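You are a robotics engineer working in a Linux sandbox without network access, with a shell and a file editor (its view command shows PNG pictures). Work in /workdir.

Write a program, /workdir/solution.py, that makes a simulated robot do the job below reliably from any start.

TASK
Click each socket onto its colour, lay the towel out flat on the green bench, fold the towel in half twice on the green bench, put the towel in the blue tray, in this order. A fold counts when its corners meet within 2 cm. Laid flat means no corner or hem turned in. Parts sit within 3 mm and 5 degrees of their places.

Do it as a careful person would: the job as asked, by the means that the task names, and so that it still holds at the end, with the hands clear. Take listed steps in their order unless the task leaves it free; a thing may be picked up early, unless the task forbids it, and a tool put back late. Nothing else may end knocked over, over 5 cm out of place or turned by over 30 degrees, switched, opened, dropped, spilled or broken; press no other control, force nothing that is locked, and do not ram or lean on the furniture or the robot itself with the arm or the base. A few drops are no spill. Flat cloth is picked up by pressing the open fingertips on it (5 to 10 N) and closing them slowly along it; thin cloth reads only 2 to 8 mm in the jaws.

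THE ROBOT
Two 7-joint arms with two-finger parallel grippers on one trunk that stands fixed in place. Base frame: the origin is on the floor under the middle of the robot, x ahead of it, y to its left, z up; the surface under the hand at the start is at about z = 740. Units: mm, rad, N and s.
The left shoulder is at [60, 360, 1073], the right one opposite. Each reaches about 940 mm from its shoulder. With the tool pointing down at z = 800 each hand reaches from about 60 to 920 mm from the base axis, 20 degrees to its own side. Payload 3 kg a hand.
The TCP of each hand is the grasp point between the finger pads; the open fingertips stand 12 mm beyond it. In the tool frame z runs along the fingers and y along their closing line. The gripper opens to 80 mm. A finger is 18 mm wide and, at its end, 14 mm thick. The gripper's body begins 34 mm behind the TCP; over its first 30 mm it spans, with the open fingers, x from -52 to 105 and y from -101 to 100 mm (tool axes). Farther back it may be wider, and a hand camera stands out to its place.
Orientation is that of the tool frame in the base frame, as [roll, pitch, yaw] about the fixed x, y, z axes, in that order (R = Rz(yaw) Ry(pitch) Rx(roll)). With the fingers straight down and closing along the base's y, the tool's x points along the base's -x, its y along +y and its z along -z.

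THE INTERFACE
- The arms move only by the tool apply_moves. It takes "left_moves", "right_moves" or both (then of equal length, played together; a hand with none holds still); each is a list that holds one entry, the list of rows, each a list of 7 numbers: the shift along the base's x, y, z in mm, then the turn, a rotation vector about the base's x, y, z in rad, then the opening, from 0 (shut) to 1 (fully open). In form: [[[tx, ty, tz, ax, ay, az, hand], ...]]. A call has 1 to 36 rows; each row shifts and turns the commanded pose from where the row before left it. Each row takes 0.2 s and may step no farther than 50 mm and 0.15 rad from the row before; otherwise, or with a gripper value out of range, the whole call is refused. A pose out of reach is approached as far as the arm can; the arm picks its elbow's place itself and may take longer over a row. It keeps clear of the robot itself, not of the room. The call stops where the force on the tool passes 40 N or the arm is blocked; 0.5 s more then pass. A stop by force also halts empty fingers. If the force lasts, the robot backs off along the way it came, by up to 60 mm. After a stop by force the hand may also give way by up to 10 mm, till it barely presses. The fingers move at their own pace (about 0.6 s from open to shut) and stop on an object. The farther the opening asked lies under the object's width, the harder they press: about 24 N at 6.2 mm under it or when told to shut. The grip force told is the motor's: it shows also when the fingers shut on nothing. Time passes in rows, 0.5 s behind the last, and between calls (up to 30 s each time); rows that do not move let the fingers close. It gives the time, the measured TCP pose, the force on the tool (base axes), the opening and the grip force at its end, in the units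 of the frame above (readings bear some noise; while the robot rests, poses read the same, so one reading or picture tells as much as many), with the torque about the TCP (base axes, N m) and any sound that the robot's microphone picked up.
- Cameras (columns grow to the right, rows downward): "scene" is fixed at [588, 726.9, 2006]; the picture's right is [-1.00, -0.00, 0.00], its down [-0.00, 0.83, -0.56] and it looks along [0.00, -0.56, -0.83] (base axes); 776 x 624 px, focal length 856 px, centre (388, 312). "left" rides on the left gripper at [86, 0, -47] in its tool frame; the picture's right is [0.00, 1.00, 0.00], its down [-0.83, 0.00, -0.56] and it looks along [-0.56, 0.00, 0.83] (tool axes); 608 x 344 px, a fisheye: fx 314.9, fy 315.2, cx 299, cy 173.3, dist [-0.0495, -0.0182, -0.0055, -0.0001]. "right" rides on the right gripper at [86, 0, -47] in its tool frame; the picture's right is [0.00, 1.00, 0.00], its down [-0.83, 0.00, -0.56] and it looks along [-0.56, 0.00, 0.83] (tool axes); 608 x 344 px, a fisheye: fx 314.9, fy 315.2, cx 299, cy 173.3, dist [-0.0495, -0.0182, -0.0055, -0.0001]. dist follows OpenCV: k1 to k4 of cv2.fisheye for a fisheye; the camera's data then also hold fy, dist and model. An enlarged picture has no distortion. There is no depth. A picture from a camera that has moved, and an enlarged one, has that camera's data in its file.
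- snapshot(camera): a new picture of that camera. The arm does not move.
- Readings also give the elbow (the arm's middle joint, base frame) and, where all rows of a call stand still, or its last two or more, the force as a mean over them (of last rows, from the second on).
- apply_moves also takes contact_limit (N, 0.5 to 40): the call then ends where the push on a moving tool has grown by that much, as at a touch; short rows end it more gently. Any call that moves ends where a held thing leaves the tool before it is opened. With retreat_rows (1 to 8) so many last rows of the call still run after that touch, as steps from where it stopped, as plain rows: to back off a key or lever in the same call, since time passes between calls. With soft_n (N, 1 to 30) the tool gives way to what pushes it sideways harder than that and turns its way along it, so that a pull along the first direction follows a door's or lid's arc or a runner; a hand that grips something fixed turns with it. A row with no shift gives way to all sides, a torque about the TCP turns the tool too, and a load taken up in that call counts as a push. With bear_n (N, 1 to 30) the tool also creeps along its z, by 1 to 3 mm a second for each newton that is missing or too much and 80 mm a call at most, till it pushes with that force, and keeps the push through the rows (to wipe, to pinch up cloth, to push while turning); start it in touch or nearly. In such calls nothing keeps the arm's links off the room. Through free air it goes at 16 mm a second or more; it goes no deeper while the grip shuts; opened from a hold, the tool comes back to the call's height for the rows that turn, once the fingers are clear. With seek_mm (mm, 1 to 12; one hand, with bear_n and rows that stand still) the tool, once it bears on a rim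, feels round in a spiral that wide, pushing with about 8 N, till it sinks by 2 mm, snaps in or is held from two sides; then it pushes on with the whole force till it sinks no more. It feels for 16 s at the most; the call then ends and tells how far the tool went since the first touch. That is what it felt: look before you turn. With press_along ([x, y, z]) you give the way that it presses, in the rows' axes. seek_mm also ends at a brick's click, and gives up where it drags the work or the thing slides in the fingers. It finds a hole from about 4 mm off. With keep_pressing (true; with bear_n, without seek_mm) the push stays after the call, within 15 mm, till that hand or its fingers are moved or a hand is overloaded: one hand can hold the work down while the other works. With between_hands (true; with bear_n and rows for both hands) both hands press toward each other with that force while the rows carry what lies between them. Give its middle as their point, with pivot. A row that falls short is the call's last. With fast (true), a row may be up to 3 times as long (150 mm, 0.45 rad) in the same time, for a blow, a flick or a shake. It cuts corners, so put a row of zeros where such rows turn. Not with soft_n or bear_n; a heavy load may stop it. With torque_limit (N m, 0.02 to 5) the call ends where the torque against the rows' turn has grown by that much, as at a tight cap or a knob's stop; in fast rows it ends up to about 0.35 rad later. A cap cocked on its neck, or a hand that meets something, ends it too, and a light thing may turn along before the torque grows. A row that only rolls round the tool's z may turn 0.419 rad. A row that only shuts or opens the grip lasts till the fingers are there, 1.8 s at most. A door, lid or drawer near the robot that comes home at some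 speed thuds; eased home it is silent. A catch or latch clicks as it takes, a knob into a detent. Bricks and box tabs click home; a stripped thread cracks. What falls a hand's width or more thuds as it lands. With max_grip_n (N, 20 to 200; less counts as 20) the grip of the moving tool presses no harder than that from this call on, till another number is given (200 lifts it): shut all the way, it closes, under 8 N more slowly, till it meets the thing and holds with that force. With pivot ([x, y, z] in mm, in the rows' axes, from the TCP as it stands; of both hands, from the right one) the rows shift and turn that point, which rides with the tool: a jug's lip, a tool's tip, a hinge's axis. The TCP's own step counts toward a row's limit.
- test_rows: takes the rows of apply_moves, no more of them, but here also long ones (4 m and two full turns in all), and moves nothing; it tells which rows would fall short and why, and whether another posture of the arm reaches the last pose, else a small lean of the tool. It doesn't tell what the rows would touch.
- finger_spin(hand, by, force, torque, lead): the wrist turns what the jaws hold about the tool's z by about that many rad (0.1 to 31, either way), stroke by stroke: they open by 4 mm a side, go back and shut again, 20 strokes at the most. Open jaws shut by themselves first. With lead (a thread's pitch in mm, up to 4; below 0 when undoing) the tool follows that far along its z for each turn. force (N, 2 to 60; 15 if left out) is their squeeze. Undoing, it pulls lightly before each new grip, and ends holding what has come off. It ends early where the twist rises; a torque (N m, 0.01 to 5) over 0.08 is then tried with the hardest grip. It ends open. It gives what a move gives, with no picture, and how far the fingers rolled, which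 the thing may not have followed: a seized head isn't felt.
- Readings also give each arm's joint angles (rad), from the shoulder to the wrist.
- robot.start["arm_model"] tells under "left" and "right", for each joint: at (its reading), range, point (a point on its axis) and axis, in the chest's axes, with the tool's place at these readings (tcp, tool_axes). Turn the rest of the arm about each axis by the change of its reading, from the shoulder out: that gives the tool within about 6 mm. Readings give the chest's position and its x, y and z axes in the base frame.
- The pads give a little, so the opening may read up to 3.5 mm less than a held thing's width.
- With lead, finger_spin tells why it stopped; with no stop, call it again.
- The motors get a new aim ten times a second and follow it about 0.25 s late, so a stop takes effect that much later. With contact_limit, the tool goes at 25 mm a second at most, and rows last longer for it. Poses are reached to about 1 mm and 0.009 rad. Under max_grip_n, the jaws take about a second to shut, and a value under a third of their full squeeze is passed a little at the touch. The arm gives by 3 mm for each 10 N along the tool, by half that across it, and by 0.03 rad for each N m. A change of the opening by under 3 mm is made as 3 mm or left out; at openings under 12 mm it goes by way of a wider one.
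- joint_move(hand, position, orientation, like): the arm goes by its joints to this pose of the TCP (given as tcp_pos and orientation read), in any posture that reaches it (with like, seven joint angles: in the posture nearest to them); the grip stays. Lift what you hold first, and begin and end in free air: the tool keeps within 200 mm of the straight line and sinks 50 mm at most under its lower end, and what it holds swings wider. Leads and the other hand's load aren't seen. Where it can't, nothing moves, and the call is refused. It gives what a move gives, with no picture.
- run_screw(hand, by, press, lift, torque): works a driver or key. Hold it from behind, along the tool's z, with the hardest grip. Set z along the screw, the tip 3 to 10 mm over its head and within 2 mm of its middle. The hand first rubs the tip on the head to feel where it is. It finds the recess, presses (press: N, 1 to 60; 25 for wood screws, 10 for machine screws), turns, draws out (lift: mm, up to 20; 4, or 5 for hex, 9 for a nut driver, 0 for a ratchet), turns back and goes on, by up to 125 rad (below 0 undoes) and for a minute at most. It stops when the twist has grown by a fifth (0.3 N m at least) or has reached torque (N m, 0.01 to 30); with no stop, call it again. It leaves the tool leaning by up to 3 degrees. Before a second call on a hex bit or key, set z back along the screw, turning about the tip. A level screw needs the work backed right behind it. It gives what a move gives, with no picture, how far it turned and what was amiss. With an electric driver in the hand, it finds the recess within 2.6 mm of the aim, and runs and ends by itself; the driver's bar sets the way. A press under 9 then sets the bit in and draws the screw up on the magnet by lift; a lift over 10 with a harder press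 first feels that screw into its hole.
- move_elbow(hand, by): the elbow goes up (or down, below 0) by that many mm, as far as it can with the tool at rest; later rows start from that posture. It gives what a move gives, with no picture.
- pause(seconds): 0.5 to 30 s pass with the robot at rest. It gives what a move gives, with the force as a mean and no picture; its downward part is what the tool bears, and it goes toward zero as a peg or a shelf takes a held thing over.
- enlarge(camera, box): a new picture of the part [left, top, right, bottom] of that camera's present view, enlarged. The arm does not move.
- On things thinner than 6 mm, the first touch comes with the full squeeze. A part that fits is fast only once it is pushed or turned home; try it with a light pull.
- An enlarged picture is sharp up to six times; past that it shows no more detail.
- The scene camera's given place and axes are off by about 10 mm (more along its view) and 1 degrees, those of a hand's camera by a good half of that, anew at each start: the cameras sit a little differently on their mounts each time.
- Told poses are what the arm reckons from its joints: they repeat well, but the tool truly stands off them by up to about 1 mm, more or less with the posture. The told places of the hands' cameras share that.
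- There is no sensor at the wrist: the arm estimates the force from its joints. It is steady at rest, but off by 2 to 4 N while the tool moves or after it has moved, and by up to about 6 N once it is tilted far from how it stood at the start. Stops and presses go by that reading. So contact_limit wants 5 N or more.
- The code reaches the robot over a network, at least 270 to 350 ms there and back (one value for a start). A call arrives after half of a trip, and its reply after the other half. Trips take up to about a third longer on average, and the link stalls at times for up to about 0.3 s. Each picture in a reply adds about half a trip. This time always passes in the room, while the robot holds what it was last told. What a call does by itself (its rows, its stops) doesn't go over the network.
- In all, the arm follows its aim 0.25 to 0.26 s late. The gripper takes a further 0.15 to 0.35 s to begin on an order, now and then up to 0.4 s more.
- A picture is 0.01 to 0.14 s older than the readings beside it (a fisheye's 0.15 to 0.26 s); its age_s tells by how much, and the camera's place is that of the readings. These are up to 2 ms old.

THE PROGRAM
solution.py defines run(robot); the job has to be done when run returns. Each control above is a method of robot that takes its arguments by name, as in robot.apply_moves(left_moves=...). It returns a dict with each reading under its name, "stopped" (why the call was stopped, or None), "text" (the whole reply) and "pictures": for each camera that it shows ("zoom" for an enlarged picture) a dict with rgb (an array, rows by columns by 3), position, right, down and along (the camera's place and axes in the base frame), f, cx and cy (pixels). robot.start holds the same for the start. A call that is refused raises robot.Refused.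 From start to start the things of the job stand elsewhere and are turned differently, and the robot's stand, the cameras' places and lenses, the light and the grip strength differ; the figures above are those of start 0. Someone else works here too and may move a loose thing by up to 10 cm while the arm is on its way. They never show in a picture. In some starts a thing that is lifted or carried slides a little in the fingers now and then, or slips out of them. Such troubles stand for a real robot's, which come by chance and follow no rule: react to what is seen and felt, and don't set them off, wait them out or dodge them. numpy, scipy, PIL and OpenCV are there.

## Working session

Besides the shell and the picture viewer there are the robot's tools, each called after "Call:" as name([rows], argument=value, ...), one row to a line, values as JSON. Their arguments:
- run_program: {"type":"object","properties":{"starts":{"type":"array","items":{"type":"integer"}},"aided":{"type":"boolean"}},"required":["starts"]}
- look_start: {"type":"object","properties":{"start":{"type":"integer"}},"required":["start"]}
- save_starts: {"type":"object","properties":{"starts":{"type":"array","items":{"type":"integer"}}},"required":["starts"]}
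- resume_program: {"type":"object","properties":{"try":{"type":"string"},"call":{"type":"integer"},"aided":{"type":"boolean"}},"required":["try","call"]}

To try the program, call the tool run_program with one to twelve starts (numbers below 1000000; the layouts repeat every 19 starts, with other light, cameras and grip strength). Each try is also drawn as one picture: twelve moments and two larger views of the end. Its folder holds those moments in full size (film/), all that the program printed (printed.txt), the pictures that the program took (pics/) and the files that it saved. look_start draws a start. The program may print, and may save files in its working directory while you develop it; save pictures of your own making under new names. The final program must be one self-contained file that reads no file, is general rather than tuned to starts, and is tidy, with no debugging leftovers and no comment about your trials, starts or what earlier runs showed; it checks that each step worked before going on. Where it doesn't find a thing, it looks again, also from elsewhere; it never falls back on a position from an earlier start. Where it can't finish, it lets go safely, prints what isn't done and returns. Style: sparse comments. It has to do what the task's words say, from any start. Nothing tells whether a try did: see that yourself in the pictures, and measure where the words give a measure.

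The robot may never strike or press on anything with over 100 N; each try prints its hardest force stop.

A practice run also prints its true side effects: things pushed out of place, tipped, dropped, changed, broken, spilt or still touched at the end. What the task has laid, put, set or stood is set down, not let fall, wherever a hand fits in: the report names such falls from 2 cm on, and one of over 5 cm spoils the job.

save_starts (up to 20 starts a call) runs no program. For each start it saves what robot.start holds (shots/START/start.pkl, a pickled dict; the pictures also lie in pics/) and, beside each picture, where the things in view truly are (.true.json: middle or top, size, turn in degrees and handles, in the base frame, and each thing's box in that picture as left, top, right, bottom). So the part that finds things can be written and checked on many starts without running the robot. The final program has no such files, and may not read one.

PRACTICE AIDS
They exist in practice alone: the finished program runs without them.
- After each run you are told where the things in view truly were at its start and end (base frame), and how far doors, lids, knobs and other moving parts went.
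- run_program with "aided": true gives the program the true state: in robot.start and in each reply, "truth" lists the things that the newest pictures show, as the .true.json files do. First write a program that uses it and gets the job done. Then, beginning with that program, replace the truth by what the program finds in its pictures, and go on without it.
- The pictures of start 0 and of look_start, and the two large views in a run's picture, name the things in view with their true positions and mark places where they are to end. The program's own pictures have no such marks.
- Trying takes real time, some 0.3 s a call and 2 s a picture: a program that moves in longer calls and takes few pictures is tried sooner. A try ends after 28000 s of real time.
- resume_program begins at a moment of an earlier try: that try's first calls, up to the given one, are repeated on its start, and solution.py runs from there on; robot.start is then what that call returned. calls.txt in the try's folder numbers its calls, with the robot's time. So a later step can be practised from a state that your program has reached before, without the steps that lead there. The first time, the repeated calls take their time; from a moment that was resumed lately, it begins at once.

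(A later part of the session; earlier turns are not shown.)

```bash
cd /workdir; cat src/60_socket_job.py
```

```text
# ---------------------------------------------------------------- clicking the sockets on

GRIP_HEIGHT = 22.0
CARRY = PAD_LEVEL + LENGTH + 40
PRESS = 27.0
FEW_STANCES = ((0, 0.1, 330), (0, 0, 160), (-0.9, -0.2, 240), (-1.7, 0.3, 180), (-1.4, 0.1, 350))
MANY_STANCES = ((0, 0, 360), (0.7, 0.5, 260), (0.8, 0, 135), (0, 0, 135), (-0.8, 0, 135), (-1.6, 0, 135),
                (-2.3, 0, 135), (-1.57, 0.55, 260), (-1.2, 0, 360))


class SocketJob:
    def __init__(self, arms):
        self.arms = arms
        self.hand = self.main_hand = self.rail = self.board = None
        self.loose, self.seated, self.perched = {}, set(), set()

    def run(self):
        self.calibrate()
        tries = np.zeros(8)
        for _ in range(20):
            try:
                self.survey()
                if len(self.seated) == 8:
                    return
                for colour in sorted(self.perched):
                    self.press_home(colour)
                while any(tries[c] < 7 for c in self.loose):
                    colour = min(self.loose, key=lambda c: (tries[c] + 2 * (not self.loose[c].stands), -self.rail.seat(c)[0]))
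                    tries[colour] += 1
                    self.handle(self.loose[colour])
                if tries.max() == 7:
                    break
            except Trouble as trouble:
                note("TROUBLE", trouble)
                self.let_go()
        self.survey()
        if len(self.seated) < 8:
            raise Trouble("sockets not clicked on: " + ", ".join(COLOURS[c] for c in range(8) if c not in self.seated))

    # -- looking

    def find_rail(self):
        arms = self.arms
        for ahead, aside in ((0, 0), (220, 0), (100, 200), (100, -150)):
            arms.move({h: [(at(arms.tcp(h), max(arms.tcp(h)[2], BENCH + 150)),),
                           (at((430 + ahead, (280 + aside) * SIDE[h]), BENCH + 360), tool(0, 0.35), 80)] for h in HANDS})
            views = [arms.look(h, at(arms.tcp(h) + [90, 0, 0], BENCH), 300) for h in HANDS]
            self.rail, pads = spot_rail(views, Grid([200, -750], [1100, 750], 3.0), np.radians(np.arange(0, 360, 2.0)))
            note("spotted", self.rail.p, pads)
            if pads > 3.8:
                self.hand = self.main_hand = self.main_hand or ("left" if self.rail.p[1] > -100 else "right")
                self.find_board(views)
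                return
        raise Trouble("the socket rail was not found")

    def find_board(self, views):
        grid = Grid(self.rail.p - 420, self.rail.p + 420, 3.0)
        evidence = seen = 0
        for view in views:
            rgb, free = view.flatten(grid, BOARD)
            hue, sat, val = hue_sat_val(rgb)
            wood = ramp(np.abs(hue - 38), 16, 10) * ramp(sat, 0.28, 0.36)
            evidence += (np.maximum(ramp(sat, 0.24, 0.17), wood) * ramp(val, 0.2, 0.3) - bench_likeness(rgb)) * free
            seen += free
        evidence = evidence / np.maximum(seen, 1) * ~grid.paint(self.rail.outline(3))
        self.board, score = grid.find_rectangle(evidence, np.array([170.0, 90.0]), np.radians(np.arange(-45, 46, 1.5)))
        note("board", self.board.middle, self.board.angle * 57.3, score)

    def views_of(self, hand, point, stances, breadth=0.6, offsets=((0, 0, 0),)):
        """Pictures of a place from several (yaw, pitch, distance) stances."""
        views = []
        for yaw, pitch, distance in stances:
            p, axes = self.arms.viewpoint(hand, point, yaw * SIDE[hand], pitch, distance)
            here = self.arms.tcp(hand)
            self.arms.move({hand: [(at(here, max(here[2], CARRY)),), (at(p, max(p[2], CARRY)), axes), (p,)]})
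            views += [self.arms.look(hand, point + offset, breadth * distance) for offset in offsets]
        return views

    def calibrate(self):
        """Works out how the hand cameras truly sit, from pictures of the rail; it has to lie still meanwhile."""
        arms = self.arms
        for _ in range(3):
            arms.mounts.update({hand: np.zeros(6) for hand in HANDS})
            self.find_rail()
            views = []
            for hand in sorted(HANDS, key=lambda h: h == self.hand):
                arms.park(other_hand(hand))
                views += self.views_of(hand, self.rail.p, MANY_STANCES if hand == self.hand else FEW_STANCES)
            self.rail, agree = fit_rail(views, self.rail, [30, 30, 10, 0.3, 0.3, 0.3], (4, 4, 2, 1, 1), arms.mounts)
            if self.rail.up[2] > 0.9997 and abs(self.rail.p[2] - PAD_LEVEL) < 5:
                self.rail.p[2] = PAD_LEVEL
                self.rail, agree = fit_rail(views, self.rail, [30, 30, 0.02, 0.3, 0.3, 0.3], (2, 1, 1), arms.mounts)
            worst = min(rail_match([view], [self.rail])[0] for view in views)
            note("rail", self.rail.p, self.rail.up * 57.3, agree, *[arms.mounts[h] * [1, 1, 1, 57, 57, 57] for h in HANDS], worst)
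            if agree > 1500 and worst > 0.35:
                return
        if agree < 1000:
            raise Trouble("the cameras could not be checked against the rail")

    def on_stud(self, colour, height=0.0):
        return Socket(colour, self.rail.seat(colour) + height * self.rail.up, self.rail.up)

    def track_rail(self, views, afresh=False, held=None):
        """Fits the rail to pictures, leaving out what the sockets hide; tells whether it is plainly there.

        Afresh, it may lie anywhere near and at another tilt; otherwise it has only slid a little.
        """
        rail = self.rail
        if afresh:
            grid = Grid(rail.p - 320, rail.p + 320, 2.0)
            seen, _ = spot_rail(views, grid, heading(rail.axes[:, 0]) + np.radians(np.arange(-60, 61)))
            rails = [rail, match_rail(views, rail, 6, False), match_rail(views, seen, 15, True)]
            rail = rails[(rail_match(views, rails) + [0.06, 0.04, 0]).argmax()]
        saved = [view.free.copy() for view in views]
        for view in views:
            for socket in [Socket(c, rail.seat(c), rail.up) for c in self.seated | self.perched] + ([held] if held else []):
                view.hide(socket.hull(1.5))
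        if afresh:
            rail, agree = fit_rail(views, rail, [9, 9, 3, 0.2, 0.2, 0.1], (3, 3, 2, 1))
            if rail.up[2] > 0.9997 and abs(rail.p[2] - PAD_LEVEL) < 3:
                level = Rail(at(rail.p, PAD_LEVEL), rot([0, 0, heading(rail.axes[:, 0])]))
                rail, agree = fit_rail(views, level, [9, 9, 0.02, 1e-4, 1e-4, 0.1], (2, 1))
        else:
            rail, agree = fit_rail(views, match_rail(views, rail, 8, False), [5, 5, 0.02, 1e-4, 1e-4, 0.01], (3, 1.5, 1))
        match = rail_match(views, [rail])[0]
        for view, free in zip(views, saved):
            view.free = free
        note("track", rail.p - self.rail.p, rail.up * 57.3, agree, match)
        if agree > 14 * len(views) and match > 0.55:
            self.rail = rail
            return True
        return False

    def survey(self):
        """Finds the rail, the board and every socket afresh."""
        self.use(self.main_hand)
        for turn in (0, 0.3, -0.3):
            middle = at((2 * self.board.middle + self.rail.p[:2]) / 3 + [0, 30 * SIDE[self.hand]], BOARD)
            stances = [(yaw + turn, 0.05, 350) for yaw in (0, -0.8, -1.57)]
            views = self.views_of(self.hand, middle, stances, 0.47, ((-105, 0, 0), (105, 0, 0)))
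            if self.track_rail(views, afresh=True):
                break
            self.find_rail()
            self.arms.park(other_hand(self.hand))
        else:
            raise Trouble("the socket rail was lost")
        self.arms.straighten(self.hand)
        self.find_board(views)
        self.loose, self.seated, self.perched = {}, set(), set()
        for colour in range(8):
            self.judge(views, colour)
        self.find_loose(views, Grid(middle - 330, middle + 330, 1.5))
        for offset in ((0, 250), (250, 100), (0, -300), (250, -200), (250, 350), (-150, 0)):
            if len(self.loose) + len(self.seated | self.perched) < 8:
                centre = middle + [offset[0], offset[1] * SIDE[self.hand], 0]
                views = self.views_of(self.hand, centre, ((0, 0, 350), (-0.9, 0, 350)), 0.47, ((-105, 0, 0), (105, 0, 0)))
                self.find_loose(views, Grid(centre - 280, centre + 280, 1.5))

    def judge(self, views, colour):
        """Notes whether a socket is clicked on its stud, only perched on it, or not there."""
        middles = np.array([self.on_stud(colour, h).middle for h in np.arange(-4, 13, 0.5)])
        socket = best_socket(views, colour, middles, self.rail.up[None], 0.5)
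        height = (socket.foot - self.rail.seat(colour)) @ self.rail.up
        note("judge", COLOURS[colour], height, socket.score)
        self.seated.discard(colour)
        self.perched.discard(colour)
        if socket.score > LIKELY:
            (self.seated if height < 2.2 else self.perched).add(colour)

    def find_loose(self, views, grid):
        for view in views:
            view.hide(self.rail.hull())
            for colour in self.seated | self.perched:
                view.hide(self.on_stud(colour).hull(1))
            view.fields.clear()
        allowed = ~grid.paint(self.rail.outline(3))
        for colour in range(8):
            if colour not in self.seated | self.perched | set(self.loose):
                socket = find_socket(views, grid, colour, allowed)
                note("found", COLOURS[colour], socket.foot, socket.axis, socket.score)
                if socket.score > LIKELY + 0.08 * (not socket.stands):
                    self.loose[colour] = socket
            if colour in self.loose:
                allowed &= np.linalg.norm(grid.xy - self.loose[colour].middle[:2], axis=2) > 20

    # -- planning

    def obstacles(self, without):
        board = Grid(self.board.middle - 200, self.board.middle + 200, 5.0).points(BOARD).reshape(-1, 3)
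        rail = self.rail.place([[x, y, 0 if y else STUD_HEIGHT] for x in np.linspace(-1, 1, 67) * RAIL[0]
                                for y in (-RAIL[1], -12, 0, 12, RAIL[1])])
        sockets = [s for s in self.loose.values() if s.colour != without] + [self.on_stud(c) for c in self.seated | self.perched]
        rims = [np.linspace(s.hull()[::2], s.hull()[1::2], 5).reshape(-1, 3) for s in sockets]
        return np.concatenate([board[self.board.outside(board) < 0] - 2.5 * UP, rail] + rims)

    def grasps(self, socket, others):
        """Poses in which to take a socket, the most direct first: (position, axes, way that the socket is to point)."""
        options = []
        if abs(socket.axis[2]) > 0.7:
            for yaw in np.arange(-np.pi, np.pi, 0.15):
                for pitch in (0, 0.3, -0.3, 0.55, -0.55) if socket.stands else (-0.6,):
                    for higher in (0, 4):
                        p = socket.middle + (GRIP_HEIGHT - LENGTH / 2 + higher) * UP
                        cost = 0.6 * abs(wrap(yaw + 0.3 * SIDE[self.hand])) + 0.3 * higher + 8 * abs(pitch) + 2 * (pitch != 0)
                        options.append((cost, p, tool(yaw, pitch), UP if socket.stands else at(-way(yaw), 0)))
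        else:
            for turn, pitch, along in ((np.pi, -0.6, 20), (0, 0.87, 27), (np.pi, -0.45, 22), (0, 0.75, 27)):
                for higher in (0, 2):
                    p = socket.foot + along * socket.axis + (max(17.0 - socket.radius, 0) + higher) * UP
                    options.append((len(options), p, tool(heading(socket.axis) + turn, pitch), UP))
        rated = []
        for cost, p, axes, goal in options:
            room = clearance(p, axes, 2 * socket.radius + 10, others[np.linalg.norm(others - p, axis=1) < 150])
            if room > 0 and wrist_angle(self.hand, p, lean_and_yaw(self.hand, p, axes)[3])[1] < 2.95:
                rated.append((cost + 2 * max(5 - room, 0), p, axes, goal))
        return [option[1:] for option in sorted(rated, key=lambda option: option[0])]

    def use(self, hand):
        if hand != self.hand:
            self.arms.park(self.hand)
            self.hand = hand

    def choose_grasp(self, socket):
        """The best grasp in reach; the other hand steps in where the main one has none."""
        for hand in (self.main_hand, other_hand(self.main_hand)):
            self.use(hand)
            tested = []
            for p, axes, goal in self.grasps(socket, self.obstacles(socket.colour)):
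                if len(tested) < 30 and all(norm(rotvec(axes @ other.T)) > 0.1 + 0.15 * socket.stands for other in tested):
                    tested.append(axes)
                    if self.arms.reaches(hand, *self.approach(p, axes), (p,), (p - at(12 * way(bearing(hand, p)), 0),)):
                        return p, axes, goal
        raise Trouble(f"no way to take the {COLOURS[socket.colour]} socket")

    def approach(self, p, axes, opening=None):
        hover = p - 45 * axes[:, 2]
        high = max(hover[2], CARRY + 10)
        here = self.arms.tcp(self.hand)
        return (at(here, max(here[2], high)),), (at(hover, high), axes, opening), (hover,)

    # -- handling

    def handle(self, socket):
        p, axes, goal = self.choose_grasp(socket)
        arms, hand = self.arms, self.hand
        note("##", COLOURS[socket.colour], p, lean_and_yaw(hand, p, axes))
        opening = 2 * socket.radius + 10
        arms.go(hand, *self.approach(p, axes, opening + 20))
        view = arms.look(hand, socket.middle, 45)
        seen = refine_socket([view], socket, 5)
        note("close", seen.middle - socket.middle, seen.axis, seen.score)
        if seen.score < LIKELY:
            raise Trouble("the socket is not where it was")
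        axes = rot(turn_between(socket.axis, seen.axis)) @ axes
        p = p + seen.middle - socket.middle
        arms.go(hand, (p - 28 * axes[:, 2], axes, opening + 4), step=20)
        if arms.move({hand: [(p - 20 * axes[:, 2], None, opening), (p,)]}, step=5, contact_limit=9):
            raise Trouble("the fingers met something")
        arms.grip([hand], [0] * 3)
        if abs(arms.width(hand) - 2 * socket.radius + 0.5) > 3:
            raise Trouble("the socket is not in the fingers")
        del self.loose[socket.colour]
        p, axes = arms.pose(hand)
        held = Socket(socket.colour, (seen.foot - p) @ axes * [1, 0, 1], seen.axis @ axes)
        arms.go(hand, (p + 12 * UP,), (at(p, CARRY + 10),), step=30)
        if held.axis[2] < -0.97 and hand == self.main_hand:
            self.click_on(held)
        else:
            self.set_down(held, goal)

    def in_hand(self, held):
        """Looks how the held socket (given in the tool's frame) now sits in the fingers."""
        p, axes = self.arms.pose(self.hand)
        view = self.arms.look(self.hand, p + axes @ held.middle, 32)
        best = Socket(held.colour, p + axes @ held.foot, axes @ held.axis)
        for slide, turn, sharpness in ((1.5, 0.1, 0.7), (0.5, 0.035, 0.3)):
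            steps = np.array([best.axis * along + np.cross(best.axis, axes[:, 1]) * aside
                              for along in range(-6, 7) for aside in (-1, 0, 1)]) * slide
            turns = np.array([rot(axes[:, 1] * k * turn) @ best.axis for k in range(-4, 5)])
            best = best_socket([view], held.colour, best.middle + steps, turns, sharpness)
        seen = Socket(held.colour, (best.foot - p) @ axes, best.axis @ axes, best.score)
        note("in hand", held.foot, seen.foot, seen.axis, seen.score)
        shifted = norm(seen.foot - held.foot) > 2.5 or norm(seen.axis - held.axis) > 0.09
        return seen if shifted and seen.score > LIKELY else held

    def pose_for(self, held, foot, axis, yaw):
        """The tool pose that puts the held socket's foot at a place, with its axis along the given one."""
        axes = rot(turn_between(UP, axis)) @ tool(yaw) @ rot(turn_between(held.axis, -UP))
        return foot - axes @ held.foot, axes

    def click_on(self, held):
        arms, hand, colour = self.arms, self.hand, held.colour

        def above(height):
            return self.pose_for(held, self.on_stud(colour, height).foot, self.rail.up, self.rail_yaw())

        def offset():
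            return (arms.tcp(hand) - above(0)[0]) @ self.rail.axes

        def find_stud():
            p, axes = arms.pose(hand)
            view = arms.look(hand, self.rail.seat(colour) - 15 * at(way(self.rail_yaw()), 0), 75)
            return self.track_rail([view], held=Socket(colour, p + axes @ held.foot, axes @ held.axis))

        for attempt in range(5):
            if norm(offset()[:2]) > 10:
                arms.go(hand, (at(above(50)[0], max(above(50)[0][2], CARRY + 10)), above(0)[1]), above(26))
            else:
                arms.go(hand, above(32), above(26), step=15)
            held = self.in_hand(held)
            if held.axis[2] > -0.96 or held.foot[2] < 16:
                break
            if not find_stud():
                self.refind_rail()
                continue
            for height in (6, 4.5, 3, 2):
                arms.move({hand: above(STUD_HEIGHT + height)}, step=10)
                if norm(offset()[:2]) < 0.45:
                    break
            arms.move({hand: above(-1)}, step=2, contact_limit=7)
            snapped = self.snapped()
            note("touch at", offset())
            for seek in ({}, {"seek_mm": 4.0}, {})[attempt > 0:]:
                if not snapped:
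                    arms.grip([hand], [0] * (2 if seek else 4), bear_n=PRESS if seek or offset()[2] < 8.7 else 14,
                              press_along=[float(x) for x in -self.rail.up], **seek)
                    snapped = self.snapped()
                    note("pressed to", offset(), seek, snapped)
            if offset()[2] < -2:
                arms.move({hand: (arms.tcp(hand) - offset()[2] * self.rail.up,)}, step=3)
            if not snapped:
                find_stud()
                held = self.in_hand(held)
                note("pressed at", offset())
            if snapped or norm(offset()[:2]) < 2.5 and offset()[2] < 6.5:
                self.release(held, arms.tcp(hand) + 45 * self.rail.up)
                self.check_seat(colour)
                if colour in self.perched:
                    self.press_home(colour)
                if colour not in self.seated:
                    raise Trouble("the socket is not on its stud")
                return
        arms.rise(hand, CARRY + 10)
        self.set_down(held, UP)

    def rail_yaw(self):
        return wrap(2 * heading(self.rail.axes[:, 0])) / 2

    def snapped(self):
        return any(sound in str(self.arms.now.get("heard")) for sound in ("snap", "click"))

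    def refind_rail(self):
        views = self.views_of(self.hand, self.rail.p, ((-1.57, 0.2, 340), (-0.7, 0, 340), (0, 0, 340)), 0.7)
        if self.track_rail(views, afresh=True):
            self.find_board(views)

    def release(self, held, clear):
        opening = 2 * held.radius + 12
        self.arms.grip([self.hand], [opening])
        self.arms.move({self.hand: (clear, None, opening)}, step=15)

    def check_seat(self, colour):
        self.arms.grip([self.hand], [60])
        view = self.arms.look(self.hand, self.on_stud(colour).middle, 70)
        self.seated.add(colour)
        self.track_rail([view])
        self.judge([view], colour)

    def press_home(self, colour):
        """Pushes a perched socket down with the shut fingertips."""
        arms, hand, up = self.arms, self.hand, self.rail.up
        axes = rot(turn_between(UP, up)) @ tool(self.rail_yaw())
        top = self.rail.seat(colour) + (LENGTH + 12.5) * up
        arms.go(hand, *self.approach(top + 15 * up, axes, 4), (top + 15 * up,))
        arms.move({hand: (top - 2 * up,)}, step=2, contact_limit=6)
        arms.grip([hand], [4] * 8, bear_n=30)
        arms.go(hand, (top + 12 * up,), (top + 25 * up,), step=4)
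        self.check_seat(colour)

    def free_places(self, held, goal):
        """Poses in which the held socket can be set down with room round it, the handiest first."""
        others = self.obstacles(held.colour)
        tall = others[others[:, 2] > BOARD]
        side = SIDE[self.main_hand]
        best = self.rail.p[:2] + [0, 110 * side]
        spots = Grid(self.board.middle - 200, self.board.middle + 200, 20.0).xy.reshape(-1, 2)
        spots = spots[(self.board.outside(spots) < -28) & (np.linalg.norm(spots - [60, 360 * side], axis=1) > 340)]
        room = np.array([np.linalg.norm(tall[:, :2] - xy, axis=1).min() for xy in spots])
        spots = spots[np.argsort(np.linalg.norm(spots - best, axis=1) + 10 * np.maximum(55 - room, 0))]
        for yaw in np.array([-0.8, -1.57, 0, -2.3, 0.8, 1.57] if held.axis[0] < 0 else [0, -1.57, 1.57, -0.8, 0.8]) * SIDE[self.hand]:
            axis = UP if goal[2] > 0.5 else at(-way(yaw), 0)
            places = (Socket(held.colour, at(xy, BOARD + held.radius * (goal[2] < 0.5)), axis) for xy in spots)
            clear = (place for place in places if np.linalg.norm(tall - place.middle, axis=1).min() > held.radius + 16
                     and clearance(*self.pose_for(held, place.foot, axis, yaw), 2 * held.radius + 14, tall) > 6)
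            yield from ((place, yaw) for place in islice(clear, 0, 12, 4))

    def set_down(self, held, goal):
        arms, hand = self.arms, self.hand
        for place, yaw in self.free_places(held, goal):
            p, axes = self.pose_for(held, place.foot, place.axis, yaw)
            if arms.reaches(hand, (at(p, CARRY + 25), axes), (p,), (p - 45 * axes[:, 2],)):
                break
        else:
            raise Trouble("no room to set a socket down")
        arms.go(hand, (at(arms.tcp(hand), CARRY + 25),), (at(p, CARRY + 25), axes))
        arms.go(hand, (p + 25 * UP, axes), (p + 12 * UP,), step=20)
        arms.move({hand: (p - 14 * UP,)}, step=2, contact_limit=5)
        note("set down", arms.tcp(hand) - p)
        self.release(held, arms.tcp(hand) - 40 * axes[:, 2] + 10 * UP)
        arms.grip([hand], [80])
        self.use(self.main_hand)
        views = self.views_of(self.hand, place.middle, ((0, 0, 210), (-1.2, 0, 210)), 0.3)
        socket = socket_near(views, held.colour, place.middle)
        note("stands", socket.foot, socket.axis, socket.score)
        if socket.score < LIKELY:
            raise Trouble("the socket did not stay where it was set")
        self.loose[held.colour] = socket

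    def let_go(self):
        """Gets the hand empty and clear after a mishap."""
        arms, hand = self.arms, self.hand
        p, axes = arms.pose(hand)
        if arms.opening[hand] < 1 and arms.width(hand) > 8:
            arms.move({hand: (at(p, max(p[2] - 20, BENCH + 60)),)}, step=10, contact_limit=6)
            arms.move({hand: (at(p, BENCH + 12),)}, step=3, contact_limit=6)
        arms.grip([hand], [min(max(arms.opening[hand], arms.width(hand) + 10), 80)])
        arms.move({hand: (arms.tcp(hand) - 35 * axes[:, 2],)}, step=15)
        arms.rise(hand, CARRY + 30)
        arms.grip([hand], [80])
```

```bash
cd /workdir; cat src/20_view.py src/40_sockets.py
```

```text
# ---------------------------------------------------------------- pictures

COLOURS = ("pink", "red", "orange", "yellow", "green", "blue", "purple", "white")
HUES = ((347, 16, 0.18, 0.72), (3, 12, 0.55, 9), (24, 12, 0.58, 9), (48, 14, 0.55, 9),
        (122, 30, 0.42, 9), (218, 24, 0.35, 9), (272, 32, 0.2, 9))


def ramp(x, low, high):
    return np.clip((x - low) / (high - low), 0, 1)


def hue_sat_val(rgb):
    hsv = cv2.cvtColor(np.asarray(rgb, np.float32).reshape(-1, 1, 3) / 255, cv2.COLOR_RGB2HSV)
    return np.moveaxis(hsv.reshape(np.shape(rgb)), -1, 0)


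def likeness(rgb, colour):
    """How well pixels match one of COLOURS, from 0 to 1."""
    hue, sat, val = hue_sat_val(rgb)
    if COLOURS[colour] == "white":
        return ramp(sat, 0.3, 0.2) * ramp(val, 0.15, 0.3)
    middle, spread, palest, deepest = HUES[colour]
    off = np.abs((hue - middle + 180) % 360 - 180)
    return (ramp(off, spread, spread / 2) * ramp(sat, palest - 0.06, palest + 0.06)
            * ramp(sat, deepest + 0.06, deepest - 0.06) * ramp(val, 0.05, 0.1))


def blur(image, sigma):
    return cv2.GaussianBlur(np.asarray(image, np.float32), (0, 0), sigma)


def disc(radius):
    return cv2.getStructuringElement(cv2.MORPH_ELLIPSE, (2 * int(radius) + 1,) * 2)


def lattice(reach, step):
    line = np.arange(-reach, reach + step / 2, step)
    return np.stack(np.meshgrid(line, line, [0.0]), -1).reshape(-1, 3)


def camera_pose(picture):
    return np.array(picture["position"], float), np.column_stack([picture["right"], picture["down"], picture["along"]])


class View:
    """A picture without distortion; mount is the camera's error as a shift and a turn in its own axes."""

    def __init__(self, picture, camera, mount):
        self.camera = camera
        self.img = blur(picture["rgb"], 0.8)
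        self.told = camera_pose(picture)
        self.f = picture["f"]
        self.centre = np.array([picture["cx"], picture["cy"]]) - 0.5
        self.free = np.ones(self.img.shape[:2], np.float32)
        self.fields = {}
        self.set_mount(mount)

    def set_mount(self, mount):
        p, axes = self.told
        self.p, self.axes = p + axes @ mount[:3], axes @ rot(mount[3:])

    def project(self, points):
        q = (np.asarray(points, float) - self.p) @ self.axes
        return self.centre + self.f * q[..., :2] / np.maximum(q[..., 2:], 1e-3)

    def scale(self, point):
        """Pixels per mm at a point."""
        return self.f / max((point - self.p) @ self.axes[:, 2], 20.0)

    def hide(self, points):
        """Leaves out the part of the picture that a convex thing covers."""
        uv = np.clip(self.project(points), -9999, 9999).astype(np.int32)
        cv2.fillConvexPoly(self.free, cv2.convexHull(uv), 0)

    def sample(self, uv, image=None):
        image = self.img if image is None else image
        flat = np.clip(uv.reshape(-1, 2), -9, 9999).astype(np.float32)
        grid = np.resize(flat, (-(-len(flat) // 1024), 1024, 2))
        out = cv2.remap(image, grid, None, cv2.INTER_LINEAR)
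        return out.reshape((-1,) + image.shape[2:])[:len(flat)].reshape(uv.shape[:-1] + image.shape[2:])

    def sees(self, points):
        return self.sample(self.project(points), self.free)

    def flatten(self, grid, z):
        """The picture laid onto a level plane, and where that plane is in view."""
        uv = self.project(grid.points(z))
        return self.sample(uv), self.sample(uv, self.free)

    def edge_field(self, sigma):
        """The way of the edges at each pixel (as a doubled angle), whatever their contrast."""
        sigma = max(round(2 * sigma) / 2, 0.5)
        if sigma not in self.fields:
            self.fields[sigma] = blur(edge_ways(blur(self.img, 0.3 + sigma / 3)), sigma) * self.free[..., None]
        return self.fields[sigma]


def edge_ways(image):
    gx, gy = (cv2.Sobel(image, cv2.CV_32F, *d, scale=0.125) for d in ((1, 0), (0, 1)))
    xx, yy, xy = (gx * gx).sum(2), (gy * gy).sum(2), (gx * gy).sum(2)
    return np.dstack([xx - yy, 2 * xy]) / (xx + yy + 12)[..., None]


class Grid:
    """A map of a rectangle of the bench: rows run along x, columns along y."""

    def __init__(self, low, high, cell):
        self.low, self.cell = np.array(low[:2], float), cell
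        self.xy = np.stack(np.meshgrid(*(np.arange(a, b, cell) for a, b in zip(low[:2], high[:2])), indexing="ij"), -1)
        self.shape = self.xy.shape[:2]

    def points(self, z):
        return np.dstack([self.xy, np.full(self.shape, z)])

    def pixel(self, xy):
        return ((np.asarray(xy)[..., :2] - self.low) / self.cell)[..., ::-1]

    def place(self, pixel):
        return self.low + np.asarray(pixel, float)[..., ::-1] * self.cell

    def paint(self, outline):
        mask = np.zeros(self.shape, np.uint8)
        cv2.fillPoly(mask, [np.round(self.pixel(outline)).astype(np.int32)], 1)
        return mask > 0

    def peaks(self, score, count, apart):
        score, found = score.copy(), []
        while len(found) < count and score.max() > 0:
            found.append(self.xy[np.unravel_index(score.argmax(), self.shape)])
            score[np.linalg.norm(self.xy - found[-1], axis=2) < apart] = 0
        return found

    def find_rectangle(self, evidence, half, headings):
        """The middle and heading of the rectangle with the most evidence in it and the least round it."""
        reach = int(np.hypot(*half) / self.cell + 8)
        around = Grid([-reach * self.cell] * 2, [(reach + 0.5) * self.cell] * 2, self.cell)
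        best = (-np.inf, None, 0.0)
        for angle in headings:
            out = (np.abs(around.xy @ np.column_stack([way(angle), across(way(angle))])) - half).max(2)
            kernel = np.clip(-out / self.cell, -1, 1) * (out < 15) * np.where(out > -15, 1, 0.2)
            score = cv2.filter2D(np.float32(evidence), -1, np.float32(kernel / np.abs(kernel).sum()), borderType=0)
            if score.max() > best[0]:
                best = (score.max(), self.xy[np.unravel_index(score.argmax(), self.shape)], angle)
        return Rectangle(best[1], best[2], half), best[0]


class Rectangle:
    def __init__(self, middle, angle, half):
        self.middle, self.angle, self.half = np.array(middle, float), angle, np.array(half, float)
        self.axes = np.column_stack([way(angle), across(way(angle))])

    def outline(self, margin=0.0):
        return self.middle + SQUARE * (self.half + margin) @ self.axes.T

    def rim(self, z):
        corners = self.outline()
        return np.array([at(xy, z) for xy in np.linspace(corners, np.roll(corners, 1, 0), 50).reshape(-1, 2)])

    def outside(self, xy):
        """How far points lie outside; negative within."""
        return (np.abs((np.asarray(xy)[..., :2] - self.middle) @ self.axes) - self.half).max(-1)


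def bench_likeness(rgb):
    hue, sat, val = hue_sat_val(rgb)
    return ramp(np.abs(hue - 128), 55, 42) * ramp(sat, 0.12, 0.2) * ramp(val, 0.04, 0.08)


# ---------------------------------------------------------------- the sockets

LENGTH, BAND = 32.0, 20.0
LIKELY, CERTAIN = 0.22, 0.45
RADII = np.array([[7.9, 6.5, 4.4], [7.9, 7.4, 5.1], [8.7, 8.7, 6.2], [9.2, 9.1, 6.8],
                  [10.3, 10.3, 7.4], [11.4, 11.5, 8.7], [12.7, 12.8, 9.7], [14.8, 14.4, 11.2]])


class Socket:
    """A socket by the middle of its coloured end (foot) and the way from there to its chrome end."""

    def __init__(self, colour, foot, axis, score=0.0):
        self.colour, self.foot, self.axis, self.score = colour, foot, axis, score
        self.radius = RADII[colour, 0]
        self.middle = foot + axis * LENGTH / 2
        self.stands = axis[2] > 0.7

    def hull(self, margin=0.0):
        frame = frame_along(self.axis)
        rim = [frame[:, :2] @ way(a) * (self.radius + margin) for a in np.arange(12) * np.pi / 6]
        return np.array([self.foot + r + self.axis * h for r in rim for h in (-margin, LENGTH + margin)])


def socket_model(colour, from_top):
    """Edge points, their tangents and points of the colour; x is toward the viewer, z along the socket."""
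    band, top, bore = RADII[colour]
    front, whole = np.linspace(-1.3, 1.3, 9), np.arange(16) * np.pi / 8
    arcs = [(band, 0, front), (top, BAND, front), (top, LENGTH, whole), (bore, LENGTH, whole)]
    if not from_top:
        arcs = [(top, LENGTH - 0.5, front), (band, BAND, front), (band, 0, whole), (4.2, 0, whole)]
    arcs.append((band, 9.5, front[2:7]))
    points = [[*r * way(a), h] for r, h, angles in arcs for a in angles]
    tangents = [[*across(way(a)), 0] for _, _, angles in arcs for a in angles]
    for h in np.linspace(2, LENGTH - 2, 8):
        points += [[0.7, side * (band if h < BAND else top), h] for side in (-1, 1)]
        tangents += [[0, 0, 1]] * 2
    paint = [[*band * way(a), h] for a in (-0.9, -0.3, 0.3, 0.9) for h in (3, 7, 11, 15)]
    chrome = [[*top * way(a), h] for a in (-0.7, 0, 0.7) for h in (25, 29)]
    return np.array(points), np.array(tangents, float), np.array(paint + chrome)


def socket_scores(views, colour, feet, axes, sharpness):
    """How well sockets at these poses match the pictures' edges and colours, from 0 to about 1."""
    models = [np.array(part) for part in zip(socket_model(colour, False), socket_model(colour, True))]
    edges = edge_weight = tint = tint_weight = 0
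    for view in views:
        if not view.sees(feet[::7] + axes[::7] * LENGTH / 2).any():
            continue
        to_camera = view.p - feet - axes * LENGTH / 2
        height = (to_camera * axes).sum(1)
        toward = unit(to_camera - height[:, None] * axes)
        frames = np.stack([toward, np.cross(axes, toward), axes], 1)
        points, tangents, faces = (m[(height > 0).astype(int)] @ frames for m in models)
        scale = view.scale(feet[0])
        uv = view.project(points + feet[:, None])
        du, dv = np.moveaxis(view.project(points + feet[:, None] + 0.1 * tangents) - uv, -1, 0) / (0.1 * scale)
        length = np.hypot(du, dv) + 1e-6
        field = view.sample(uv, view.edge_field(sharpness * scale))
        edges += ((field[..., 0] * (dv * dv - du * du) - field[..., 1] * 2 * du * dv) / length).sum(1)
        edge_weight += (view.sample(uv, view.free) * length).sum(1)
        uv = view.project(faces + feet[:, None])
        side_on = (unit(to_camera) * toward).sum(1, keepdims=True)
        weight = view.sample(uv, view.free) * ramp(side_on, 0.1, 0.4)
        rgb = view.sample(uv)
        like, contrast = likeness(rgb, colour) * weight, 0.5
        if COLOURS[colour] == "white":
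            shade = rgb.sum(2) / (np.median(rgb[:, :16].sum(2), axis=1, keepdims=True) + 1)
            like, contrast = like * ramp(np.abs(shade - 1), 0.4, 0.2), 0.5 * (axes[:, 2] < 0.5)
        tint += like[:, :16].mean(1) - contrast * like[:, 16:].mean(1)
        tint_weight += weight[:, :16].mean(1)
    if np.isscalar(edges):
        return np.zeros(len(feet))
    return edges / (edge_weight + 10) * (0.3 + 0.7 * ramp((tint + 0.05) / (tint_weight + 0.1), 0, 0.8))


def best_socket(views, colour, middles, axes, sharpness):
    """The best of all pairs of these middles and axes."""
    middles, axes = np.repeat(middles, len(axes), 0), np.tile(axes, (len(middles), 1))
    feet = middles - axes * LENGTH / 2
    scores = socket_scores(views, colour, feet, axes, sharpness)
    k = scores.argmax()
    return Socket(colour, feet[k], axes[k], scores[k])


def refine_socket(views, socket, reach=3.0):
    for span, step, turn in ((reach, 1.0, 0.1), (1.0, 0.25, 0.03)):
        axes = [socket.axis] if socket.stands else [rot(UP * a * turn) @ socket.axis for a in range(-3, 4)]
        socket = best_socket(views, socket.colour, socket.middle + lattice(span, step), np.array(axes), 0.2 + 0.4 * step)
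    return socket


def socket_near(views, colour, xy):
    """The best socket round a place: standing or lying, on the bench or on the board."""
    level = np.array([at(way(a), 0) for a in np.arange(24) * np.pi / 12])
    found = []
    for height, axes, step in ((LENGTH / 2, UP[None], 2.0), (RADII[colour, 0], level, 3.0)):
        for ground in (BOARD, BENCH):
            rough = best_socket(views, colour, at(xy, ground + height) + lattice(15, step), axes, 0.5 * step)
            found.append(refine_socket(views, rough) if rough.score > 0.08 else rough)
        if max(s.score for s in found) > CERTAIN:
            break
    return max(found, key=lambda s: s.score)


def socket_hints(views, grid, colour):
    """Maps that peak where a socket of this colour may be."""
    tint = rings = seen = 0
    radius = RADII[colour, 1:, None] / grid.cell
    angles = np.arange(24) * np.pi / 12
    for view in views:
        rgb, free = view.flatten(grid, BOARD + 6)
        like = likeness(rgb, colour) * free
        if COLOURS[colour] == "white":
            like *= rgb.min(2) / 255
        elif COLOURS[colour] != "green":
            large = cv2.morphologyEx(np.uint8(blur(like, 2) > 0.3), cv2.MORPH_OPEN, disc(26 / grid.cell))
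            like *= 1 - cv2.dilate(large, disc(45 / grid.cell))
        tint += cv2.morphologyEx(blur(like, 5 / grid.cell), cv2.MORPH_TOPHAT, np.ones((int(50 / grid.cell),) * 2))
        seen += free
        if COLOURS[colour] == "white":
            rgb, free = view.flatten(grid, BOARD + LENGTH)
            field = blur(edge_ways(rgb), 0.8) * free[..., None]
            for r in radius:
                for a in angles:
                    rings += cv2.warpAffine(field @ way(2 * a), np.c_[np.eye(2), r * way(a)], grid.shape[::-1])
    seen = blur(seen, 3) + 0.5
    return [tint / seen] + ([] if np.isscalar(rings) else [rings / seen])


def find_socket(views, grid, colour, allowed):
    spots = [xy for hint in socket_hints(views, grid, colour) for xy in grid.peaks(hint * allowed, 4, 22)]
    best = Socket(colour, np.zeros(3), UP)
    for xy in spots:
        if best.score < CERTAIN:
            best = max(best, socket_near(views, colour, xy), key=lambda s: s.score)
    return best
```

```bash
cd /workdir; ls runs | cut -d_ -f1 | uniq -c | tail -8; cat dev/tb.sh; cat dev/show.py; ls runs | grep -E '^04[3-6]' | tr '\n' ' '; cat dev/x18.py | head -70
```

```text
      1 039
      1 040
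      1 041
     12 042
     12 044
      1 045
      1 046
     12 047
#!/bin/bash
cd /workdir; for d in runs/$1; do [ -f $d/log.txt ] || continue; echo "== $d"; awk '/^SOCKETS|^bench/{f=1} f' $d/log.txt | grep -E '^(##|pinched|STATE|TROUBLE|taut|MOVED|hangs|spine|IN TRAY|Trace|[A-Z][A-Z]+ )|blocked' | sed -E 's/\.[0-9]+([],])/\1/g; s/, /,/g' | cut -c1-${2:-150}; done
exec(open('/workdir/dev/ld.py').read())
vs=[v for p in sys.argv[1].split(',') for v in load(p)]
ims=[]
for v in vs:
    im=np.uint8(v.img).copy()
    if tw(v) and len(sys.argv)>4: dots(im,v.project(np.array(tw(v)['own_corners'])),(0,255,255),3)
    ims.append(im)
montage(ims,int(sys.argv[3]),int(sys.argv[2]))
044_start116 044_start135 044_start154 044_start173 044_start192 044_start2 044_start21 044_start211 044_start40 044_start59 044_start78 044_start97 045_start2 046_start18 def run(robot):
    arms,job=restore(robot)
    P=job.fold_again(job.survey())
    job.put_in_tray(P)
```

```bash
cd /workdir; dev/tb.sh '044_start2' 170; dev/tb.sh '044_start59' 170;  for d in runs/044_*; do echo $d $(grep -E '^(bench|## fold 1|## fold 2|VARIANT)' -A1 $d/log.txt | grep -oE 't=[0-9]+' | tr '\n' ' ') $(grep -oE 't=[0-9]+' $d/log.txt | tail -1) $(tail -1 $d/log.txt) $(grep -c '^## spread' $d/log.txt); done; cat dev/ld.py; cat dev/pk.py; cat dev/f2.py
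```

```text
== runs/044_start2
STATE 0.49 open 0.51 z [1,1,5,37] d [166,205,360,276,200,438] [281,326,299,344] [25,26,29,157] [35,12,111,111]
## spread -1 (([315,-216] 0.93 2:3) ([550,-481] 0.01 3:50))
pinched (2.40 4.30)
taut 289.20 298.91 (2.40 4.40)
STATE 0.64 open 0.99 z [1,1,1,4] d [376,375,356,373,525,522] [380,364,350,352] [6,3,0,2] [1,157,155,151]
## spread -1 (([397,-77] 0.95 1:2) ([420,-451] 0.68 0:2))
pinched (0.00 0.00)
pinched (3.50 2.60)
taut 287.30 290.72 (2.80 2.60)
STATE 0.88 open 0.88 z [20,10,4,1] d [355,311,375,327,498,471] [372,325,352,342] [6,6,2,1] [5,3,8,1]
STATE 0.88 open 0.88 z [20,10,4,1] d [355,311,375,327,498,471] [372,324,352,342] [7,6,1,1] [4,3,8,1]
## spread -1 (([422,-38] 1.00 2:1) ([418,-406] 1.00 3:6))
pinched (2.60 2.50)
taut 275.10 281.21 (2.60 2.30)
STATE 0.90 open 0.88 z [1,1,12,8] d [377,375,358,292,518,469] [366,377,308,356] [2,4,6,2] [1,4,3,12]
## spread -1 (([394,-75] 0.93 1:3) ([420,-448] 0.93 0:3))
pinched (2.50 2.80)
taut 289.91 290.49 (2.50 2.50)
STATE 0.94 open 0.93 z [5,13,1,1] d [342,374,376,363,511,517] [380,336,344,379] [4,7,0,3] [2,2,5,1]
## spread -1 (([393,-29] 1.00 2:2) ([376,-402] 1.00 3:3))
pinched (2.60 2.40)
taut 279.71 286.74 (2.60 2.30)
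STATE 0.87 open 0.85 z [1,1,9,6] d [376,312,353,288,477,467] [376,317,351,341] [4,7,3,2] [4,3,3,0]
## spread -1 (([423,-45] 1.00 1:3) ([411,-417] 1.00 0:4))
pinched (2.80 2.80)
taut 277.91 285.97 (2.80 2.80)
STATE 0.89 open 0.88 z [32,20,1,1] d [342,368,373,305,477,503] [373,377,311,346] [3,7,5,0] [0,3,3,10]
## spread -1 (([405,-62] 0.95 2:3) ([426,-433] 0.91 3:3))
pinched (2.80 2.20)
taut 276.21 285.95 (2.80 2.20)
STATE 0.88 open 0.87 z [1,1,7,15] d [374,308,352,298,472,473] [377,322,351,344] [5,6,1,2] [5,2,2,0]
## spread -1 (([421,-56] 1.00 1:1) ([415,-426] 1.00 0:3))
pinched (2.80 2.80)
taut 274.11 283.11 (2.80 2.60)
STATE 0.98 open 0.96 z [12,19,1,1] d [351,371,375,358,515,514] [380,361,352,375] [6,6,1,5] [3,6,2,1]
## spread -1 (([418,0] 1.00 2:3) ([368,-368] 1.00 3:3))
pinched (2.40 2.50)
taut 279.91 287.13 (2.40 2.50)
STATE 0.88 open 0.87 z [1,1,9,18] d [373,314,355,299,476,475] [371,322,356,343] [5,1,0,2] [2,4,2,0]
## spread -1 (([421,-56] 1.00 1:2) ([425,-424] 1.00 0:4))
pinched (2.50 2.80)
taut 273.40 281.52 (2.50 2.80)
STATE 0.87 open 0.87 z [29,5,1,1] d [341,306,375,342,497,466] [379,323,342,342] [7,7,0,0] [2,2,1,1]
## spread -1 (([426,-36] 1.00 2:2) ([415,-406] 1.00 3:4))
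pinched (2.80 2.30)
taut 280.51 286.12 (2.80 2.30)
STATE 0.87 open 0.86 z [1,1,13,11] d [372,315,350,291,475,467] [374,320,353,341] [4,6,2,4] [4,3,3,0]
## spread -1 (([420,-53] 1.00 1:2) ([421,-422] 1.00 0:3))
pinched (2.50 2.60)
taut 286.10 282.90 (2.50 2.50)
STATE 0.95 open 0.94 z [6,17,1,1] d [347,370,376,360,515,512] [378,342,353,374] [6,5,2,5] [2,4,10,0]
## spread -1 (([401,-34] 1.00 2:3) ([386,-405] 1.00 3:4))
pinched (2.40 2.60)
taut 279.00 286.04 (2.40 2.60)
STATE 0.88 open 0.88 z [1,1,11,22] d [371,314,350,299,471,475] [374,321,354,345] [6,3,1,3] [3,3,2,0]
## spread -1 (([417,-59] 1.00 1:2) ([424,-427] 1.00 0:2))
pinched (2.60 2.80)
taut 271.60 282.00 (2.50 2.80)
STATE 0.87 open 0.86 z [27,8,1,1] d [333,312,376,309,471,471] [380,323,338,342] [8,8,1,0] [2,2,2,1]
## spread -1 (([431,-37] 1.00 2:3) ([417,-409] 1.00 3:3))
pinched (2.60 2.40)
taut 281.11 287.54 (2.60 2.30)
STATE 0.88 open 0.87 z [1,1,14,10] d [369,313,350,290,467,471] [373,320,354,343] [6,7,2,3] [4,4,2,0]
## spread -1 (([420,-55] 1.00 1:2) ([427,-421] 1.00 0:2))
pinched (2.20 2.00)
taut 276.41 280.27 (2.20 1.90)
STATE 0.98 open 0.96 z [9,24,2,1] d [346,366,374,356,514,506] [378,361,354,376] [6,7,0,12] [3,7,2,0]
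## spread -1 (([404,-13] 1.00 2:3) ([369,-382] 1.00 3:4))
pinched (2.50 2.80)
taut 279.31 285.10 (2.50 2.60)
STATE 0.88 open 0.87 z [1,1,10,28] d [371,312,348,326,473,488] [374,325,354,343] [7,5,1,3] [3,2,2,1]
## spread -1 (([423,-48] 1.00 1:2) ([418,-414] 1.00 0:4))
pinched (2.80 2.80)
taut 278.90 280.66 (2.80 2.80)
Traceback (most recent call last):
== runs/044_start59
Traceback (most recent call last):
runs/044_start116 t=3 t=72 t=617 t=666 t=712 real time 1273.92 8
runs/044_start135 t=2 t=71 t=355 t=401 t=448 real time 745.48 3
runs/044_start154 t=2 t=73 t=329 t=369 t=407 real time 763.77 4
runs/044_start173 t=2 t=70 t=434 t=480 t=512 real time 967.28 4
runs/044_start192 t=2 t=74 t=250 t=305 t=351 real time 621.79 2
runs/044_start2 t=2 t=74 t=1018 real time 1990.22 18
runs/044_start21 t=2 t=69 t=992 real time 2013.46 15
runs/044_start211 t=2 t=72 t=385 t=427 t=462 real time 808.13 5
runs/044_start40 t=2 t=71 t=973 real time 2003.47 18
runs/044_start59 t=2 t=72 t=135 real time 126.23 0
runs/044_start78 t=2 t=71 t=741 t=789 t=841 real time 1549.57 10
runs/044_start97 t=2 t=69 t=237 t=277 t=313 real time 557.64 2
import pickle,glob,os,sys,time
for f in sorted(glob.glob('/workdir/src/[0-9]*.py')): exec(compile(open(f).read(),f,'exec'))
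def note(*a): print(*a)
np.set_printoptions(precision=2,suppress=True,linewidth=170)
def load(pat,mounts=None):
    out=[]
    for f in sorted(glob.glob('/workdir/runs/'+pat+'.pkl')):
        d=pickle.load(open(f,'rb'))
        if isinstance(d,dict):
            pic=d['pic']; pic['rgb']=cv2.imdecode(pic['rgb'],1); v=View(pic,d['camera'],mounts[d['camera']] if mounts else d['mount']); v.truth=d['truth']; v.now=d['now']
            v.free=np.unpackbits(d['free'])[:v.free.size].reshape(v.free.shape).astype(np.float32)
        else:
            pic,tr=d[:2]; cam='right' if ('R' in os.path.basename(f)) else 'left'
            v=View(pic,cam,mounts[cam] if mounts else np.zeros(6)); v.truth=tr
        v.name=f; out.append(v)
    return out
def montage(ims,cols,size,out='/workdir/dev/v.png'):
    ims=[cv2.resize(np.uint8(np.clip(i,0,255)),None,fx=size/max(i.shape[:2]),fy=size/max(i.shape[:2]),interpolation=cv2.INTER_AREA) for i in ims]
    H=max(i.shape[0] for i in ims); W=max(i.shape[1] for i in ims)
    M=np.zeros((-(-len(ims)//cols)*H,cols*W,3),np.uint8)
    for k,im in enumerate(ims): M[k//cols*H:k//cols*H+im.shape[0],k%cols*W:k%cols*W+im.shape[1]]=im if im.ndim==3 else im[...,None]
    cv2.imwrite(out,M[:,:,::-1])
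def dots(im,uv,col=(0,255,255),r=1):
    for p in np.clip(np.reshape(uv,(-1,2)),-999,9999): cv2.circle(im,(int(p[0]*16),int(p[1]*16)),int(r*16),col,-1,cv2.LINE_AA,4)
    return im
def surveys(run):
    vs=[v for v in load(run+'/v*_listcomp')+load(run+'/v*_views_round')]
    vs.sort(key=lambda v:v.name); out=[]; i=0
    num=lambda v:int(os.path.basename(v.name)[1:4])
    while i+3<len(vs):
        if [v.camera for v in vs[i:i+4]]==['left','right']*2 and num(vs[i+3])-num(vs[i])==3 and min(v.now[v.camera+'_tcp_pos'][2] for v in vs[i:i+4])>1000: out.append(vs[i:i+4]); i+=4
        else: i+=1
    return out
def tw(v):
    t=[t for t in (v.truth or []) if t['name']=='towel']; return t[0] if t else None
def mid_of(vs):
    return np.mean([(v.p+v.axes[:,2]*(BENCH-v.p[2])/v.axes[2,2])[:2] for v in vs],0)
def towel_of(vs):
    T=Towel(vs,mid_of(vs)); T.views=vs; return T
def draw(T,k=0,r=260,marks=True,centre=None,text=None):
    im=np.uint8(T.maps[k][0]).copy(); g=T.grid
    if marks:
        dots(im,g.pixel(T.outline[::6]),(255,255,255),0.7)
        for t in T.tips(): dots(im,g.pixel(t.xy),(255,255,0),2.5)
        if tw(T.views[-1]):
            for n,c in enumerate(tw(T.views[-1])['own_corners']):
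                u=g.pixel(np.array(c)); cv2.circle(im,(int(u[0]),int(u[1])),7,(0,255,255),1)
    u=np.clip(g.pixel((T.outline.min(0)+T.outline.max(0))/2 if centre is None else centre).astype(int),r,800-r)
    im=im[u[1]-r:u[1]+r,u[0]-r:u[0]+r][::-1,::-1].copy()
    if text: cv2.putText(im,text,(4,22),0,0.75,(255,255,255),2,cv2.LINE_AA)
    return im
exec(open('/workdir/dev/ld.py').read())
import re
def one(run,n):
    return load(f'{run}/v{n:03d}_*')[0]
def corners(run,n): return np.array(tw(one(run,n))['own_corners'])
def offs(C,u,v):
    P=np.c_[C[:,:2]@u,C[:,:2]@v]; P-=P.mean(0); D=np.linalg.norm(C[:,None]-C,axis=2)
    return 'u %s v %s z %s max %d pairs %d'%(P[:,0].round().astype(int),P[:,1].round().astype(int),(C[:,2]-740).astype(int),D.max(),max(D[0,1],D[2,3],D[0,3],D[1,2]))
for d in sorted(glob.glob('/workdir/runs/'+sys.argv[1])):
    run=os.path.basename(d); L=open(d+'/log.txt').read().split('\n')
    last=0; flat=None; st=None
    for i,l in enumerate(L):
        m=re.search(r' v(\d+)_',l)
        if m: last=int(m.group(1))
        if l.startswith('## fold 1'): flat=last; st=None
        if l.startswith('## fold 2'):
            C0=corners(run,flat); C=corners(run,last); B=np.argsort(C0[:,0])[:2]; T=np.argsort(C0[:,0])[2:]
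            B=B[np.argsort(C[B,0])]; T=T[np.argsort(C[T,0])]; st=1; pin=[]; strip=C
        if l.startswith('pinched') and st: pin.append(l[8:])
        if l.startswith('STATE') and st==1:
            st=None
            if len(pin)!=1 and len(sys.argv)<3: continue
            C=corners(run,last); order=[T[0],B[0],B[1],T[1]]
            if C[T[0],2]+C[B[0],2]<0: pass
            P=towel_of([one(run,n) for n in range(last-3,last+1)]); k=P.facing(SECOND_LAY); u=-P.normals[k]; v=P.normals[(k+1)%4]
            print(run[9:],last,*pin,offs(C[order],u,v),P.lengths.round().astype(int),P.gaps.round().astype(int)); st=2
        if l.startswith('IN TRAY') and st==2:
            C=corners(run,last); P=Towel([one(run,last-1),one(run,last)],mid_of([one(run,last)]),z=CLOTH+5); k=P.facing([0,-1]); u=-P.normals[k]; v=P.normals[(k+1)%4]
            print('      tray',offs(C[order],u,v),P.lengths.round().astype(int),P.gaps.round().astype(int)); st=None
exec(open('/workdir/dev/ld.py').read())
import re
def one(run,n):
    return load(f'{run}/v{n:03d}_*')[0]
for d in sorted(glob.glob('/workdir/runs/'+sys.argv[1])):
    run=os.path.basename(d); L=open(d+'/log.txt').read().split('\n')
    last=0; flat=None
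    for i,l in enumerate(L):
        m=re.search(r' v(\d+)_views_round',l)
        if m: last=int(m.group(1))
        if l.startswith('## fold 1'): flat=last
        if l.startswith('## fold 2'):
            pin=[x for x in L[i:i+25] if x.startswith('pinched')]
            if not pin: continue
            C0=np.array(tw(one(run,flat))['own_corners']); C=np.array(tw(one(run,last))['own_corners'])
            near=np.argsort(C0[:,0])[:2]; far=np.argsort(C0[:,0])[2:]
            near=near[np.argsort(C0[near,1])]; far=far[np.argsort(C0[far,1])]
            T=towel_of([one(run,n) for n in range(last-3,last+1)]); k=(T.facing(FIRST_LAY)+2)%4; out=T.normals[k]; al=across(out)
            o=T.on_side(k)
            print(run[9:],last,'B',((C[near,:2]-o)@out).round(0),'T',((C[far,:2]-o)@out).round(0),'T-B out',((C[far,:2]-C[near,:2])@out).round(0),'along',((C[far,:2]-C[near,:2])@al).round(0),'breadth %.0f'%((o-T.on_side(k+2))@out),pin[0])
```

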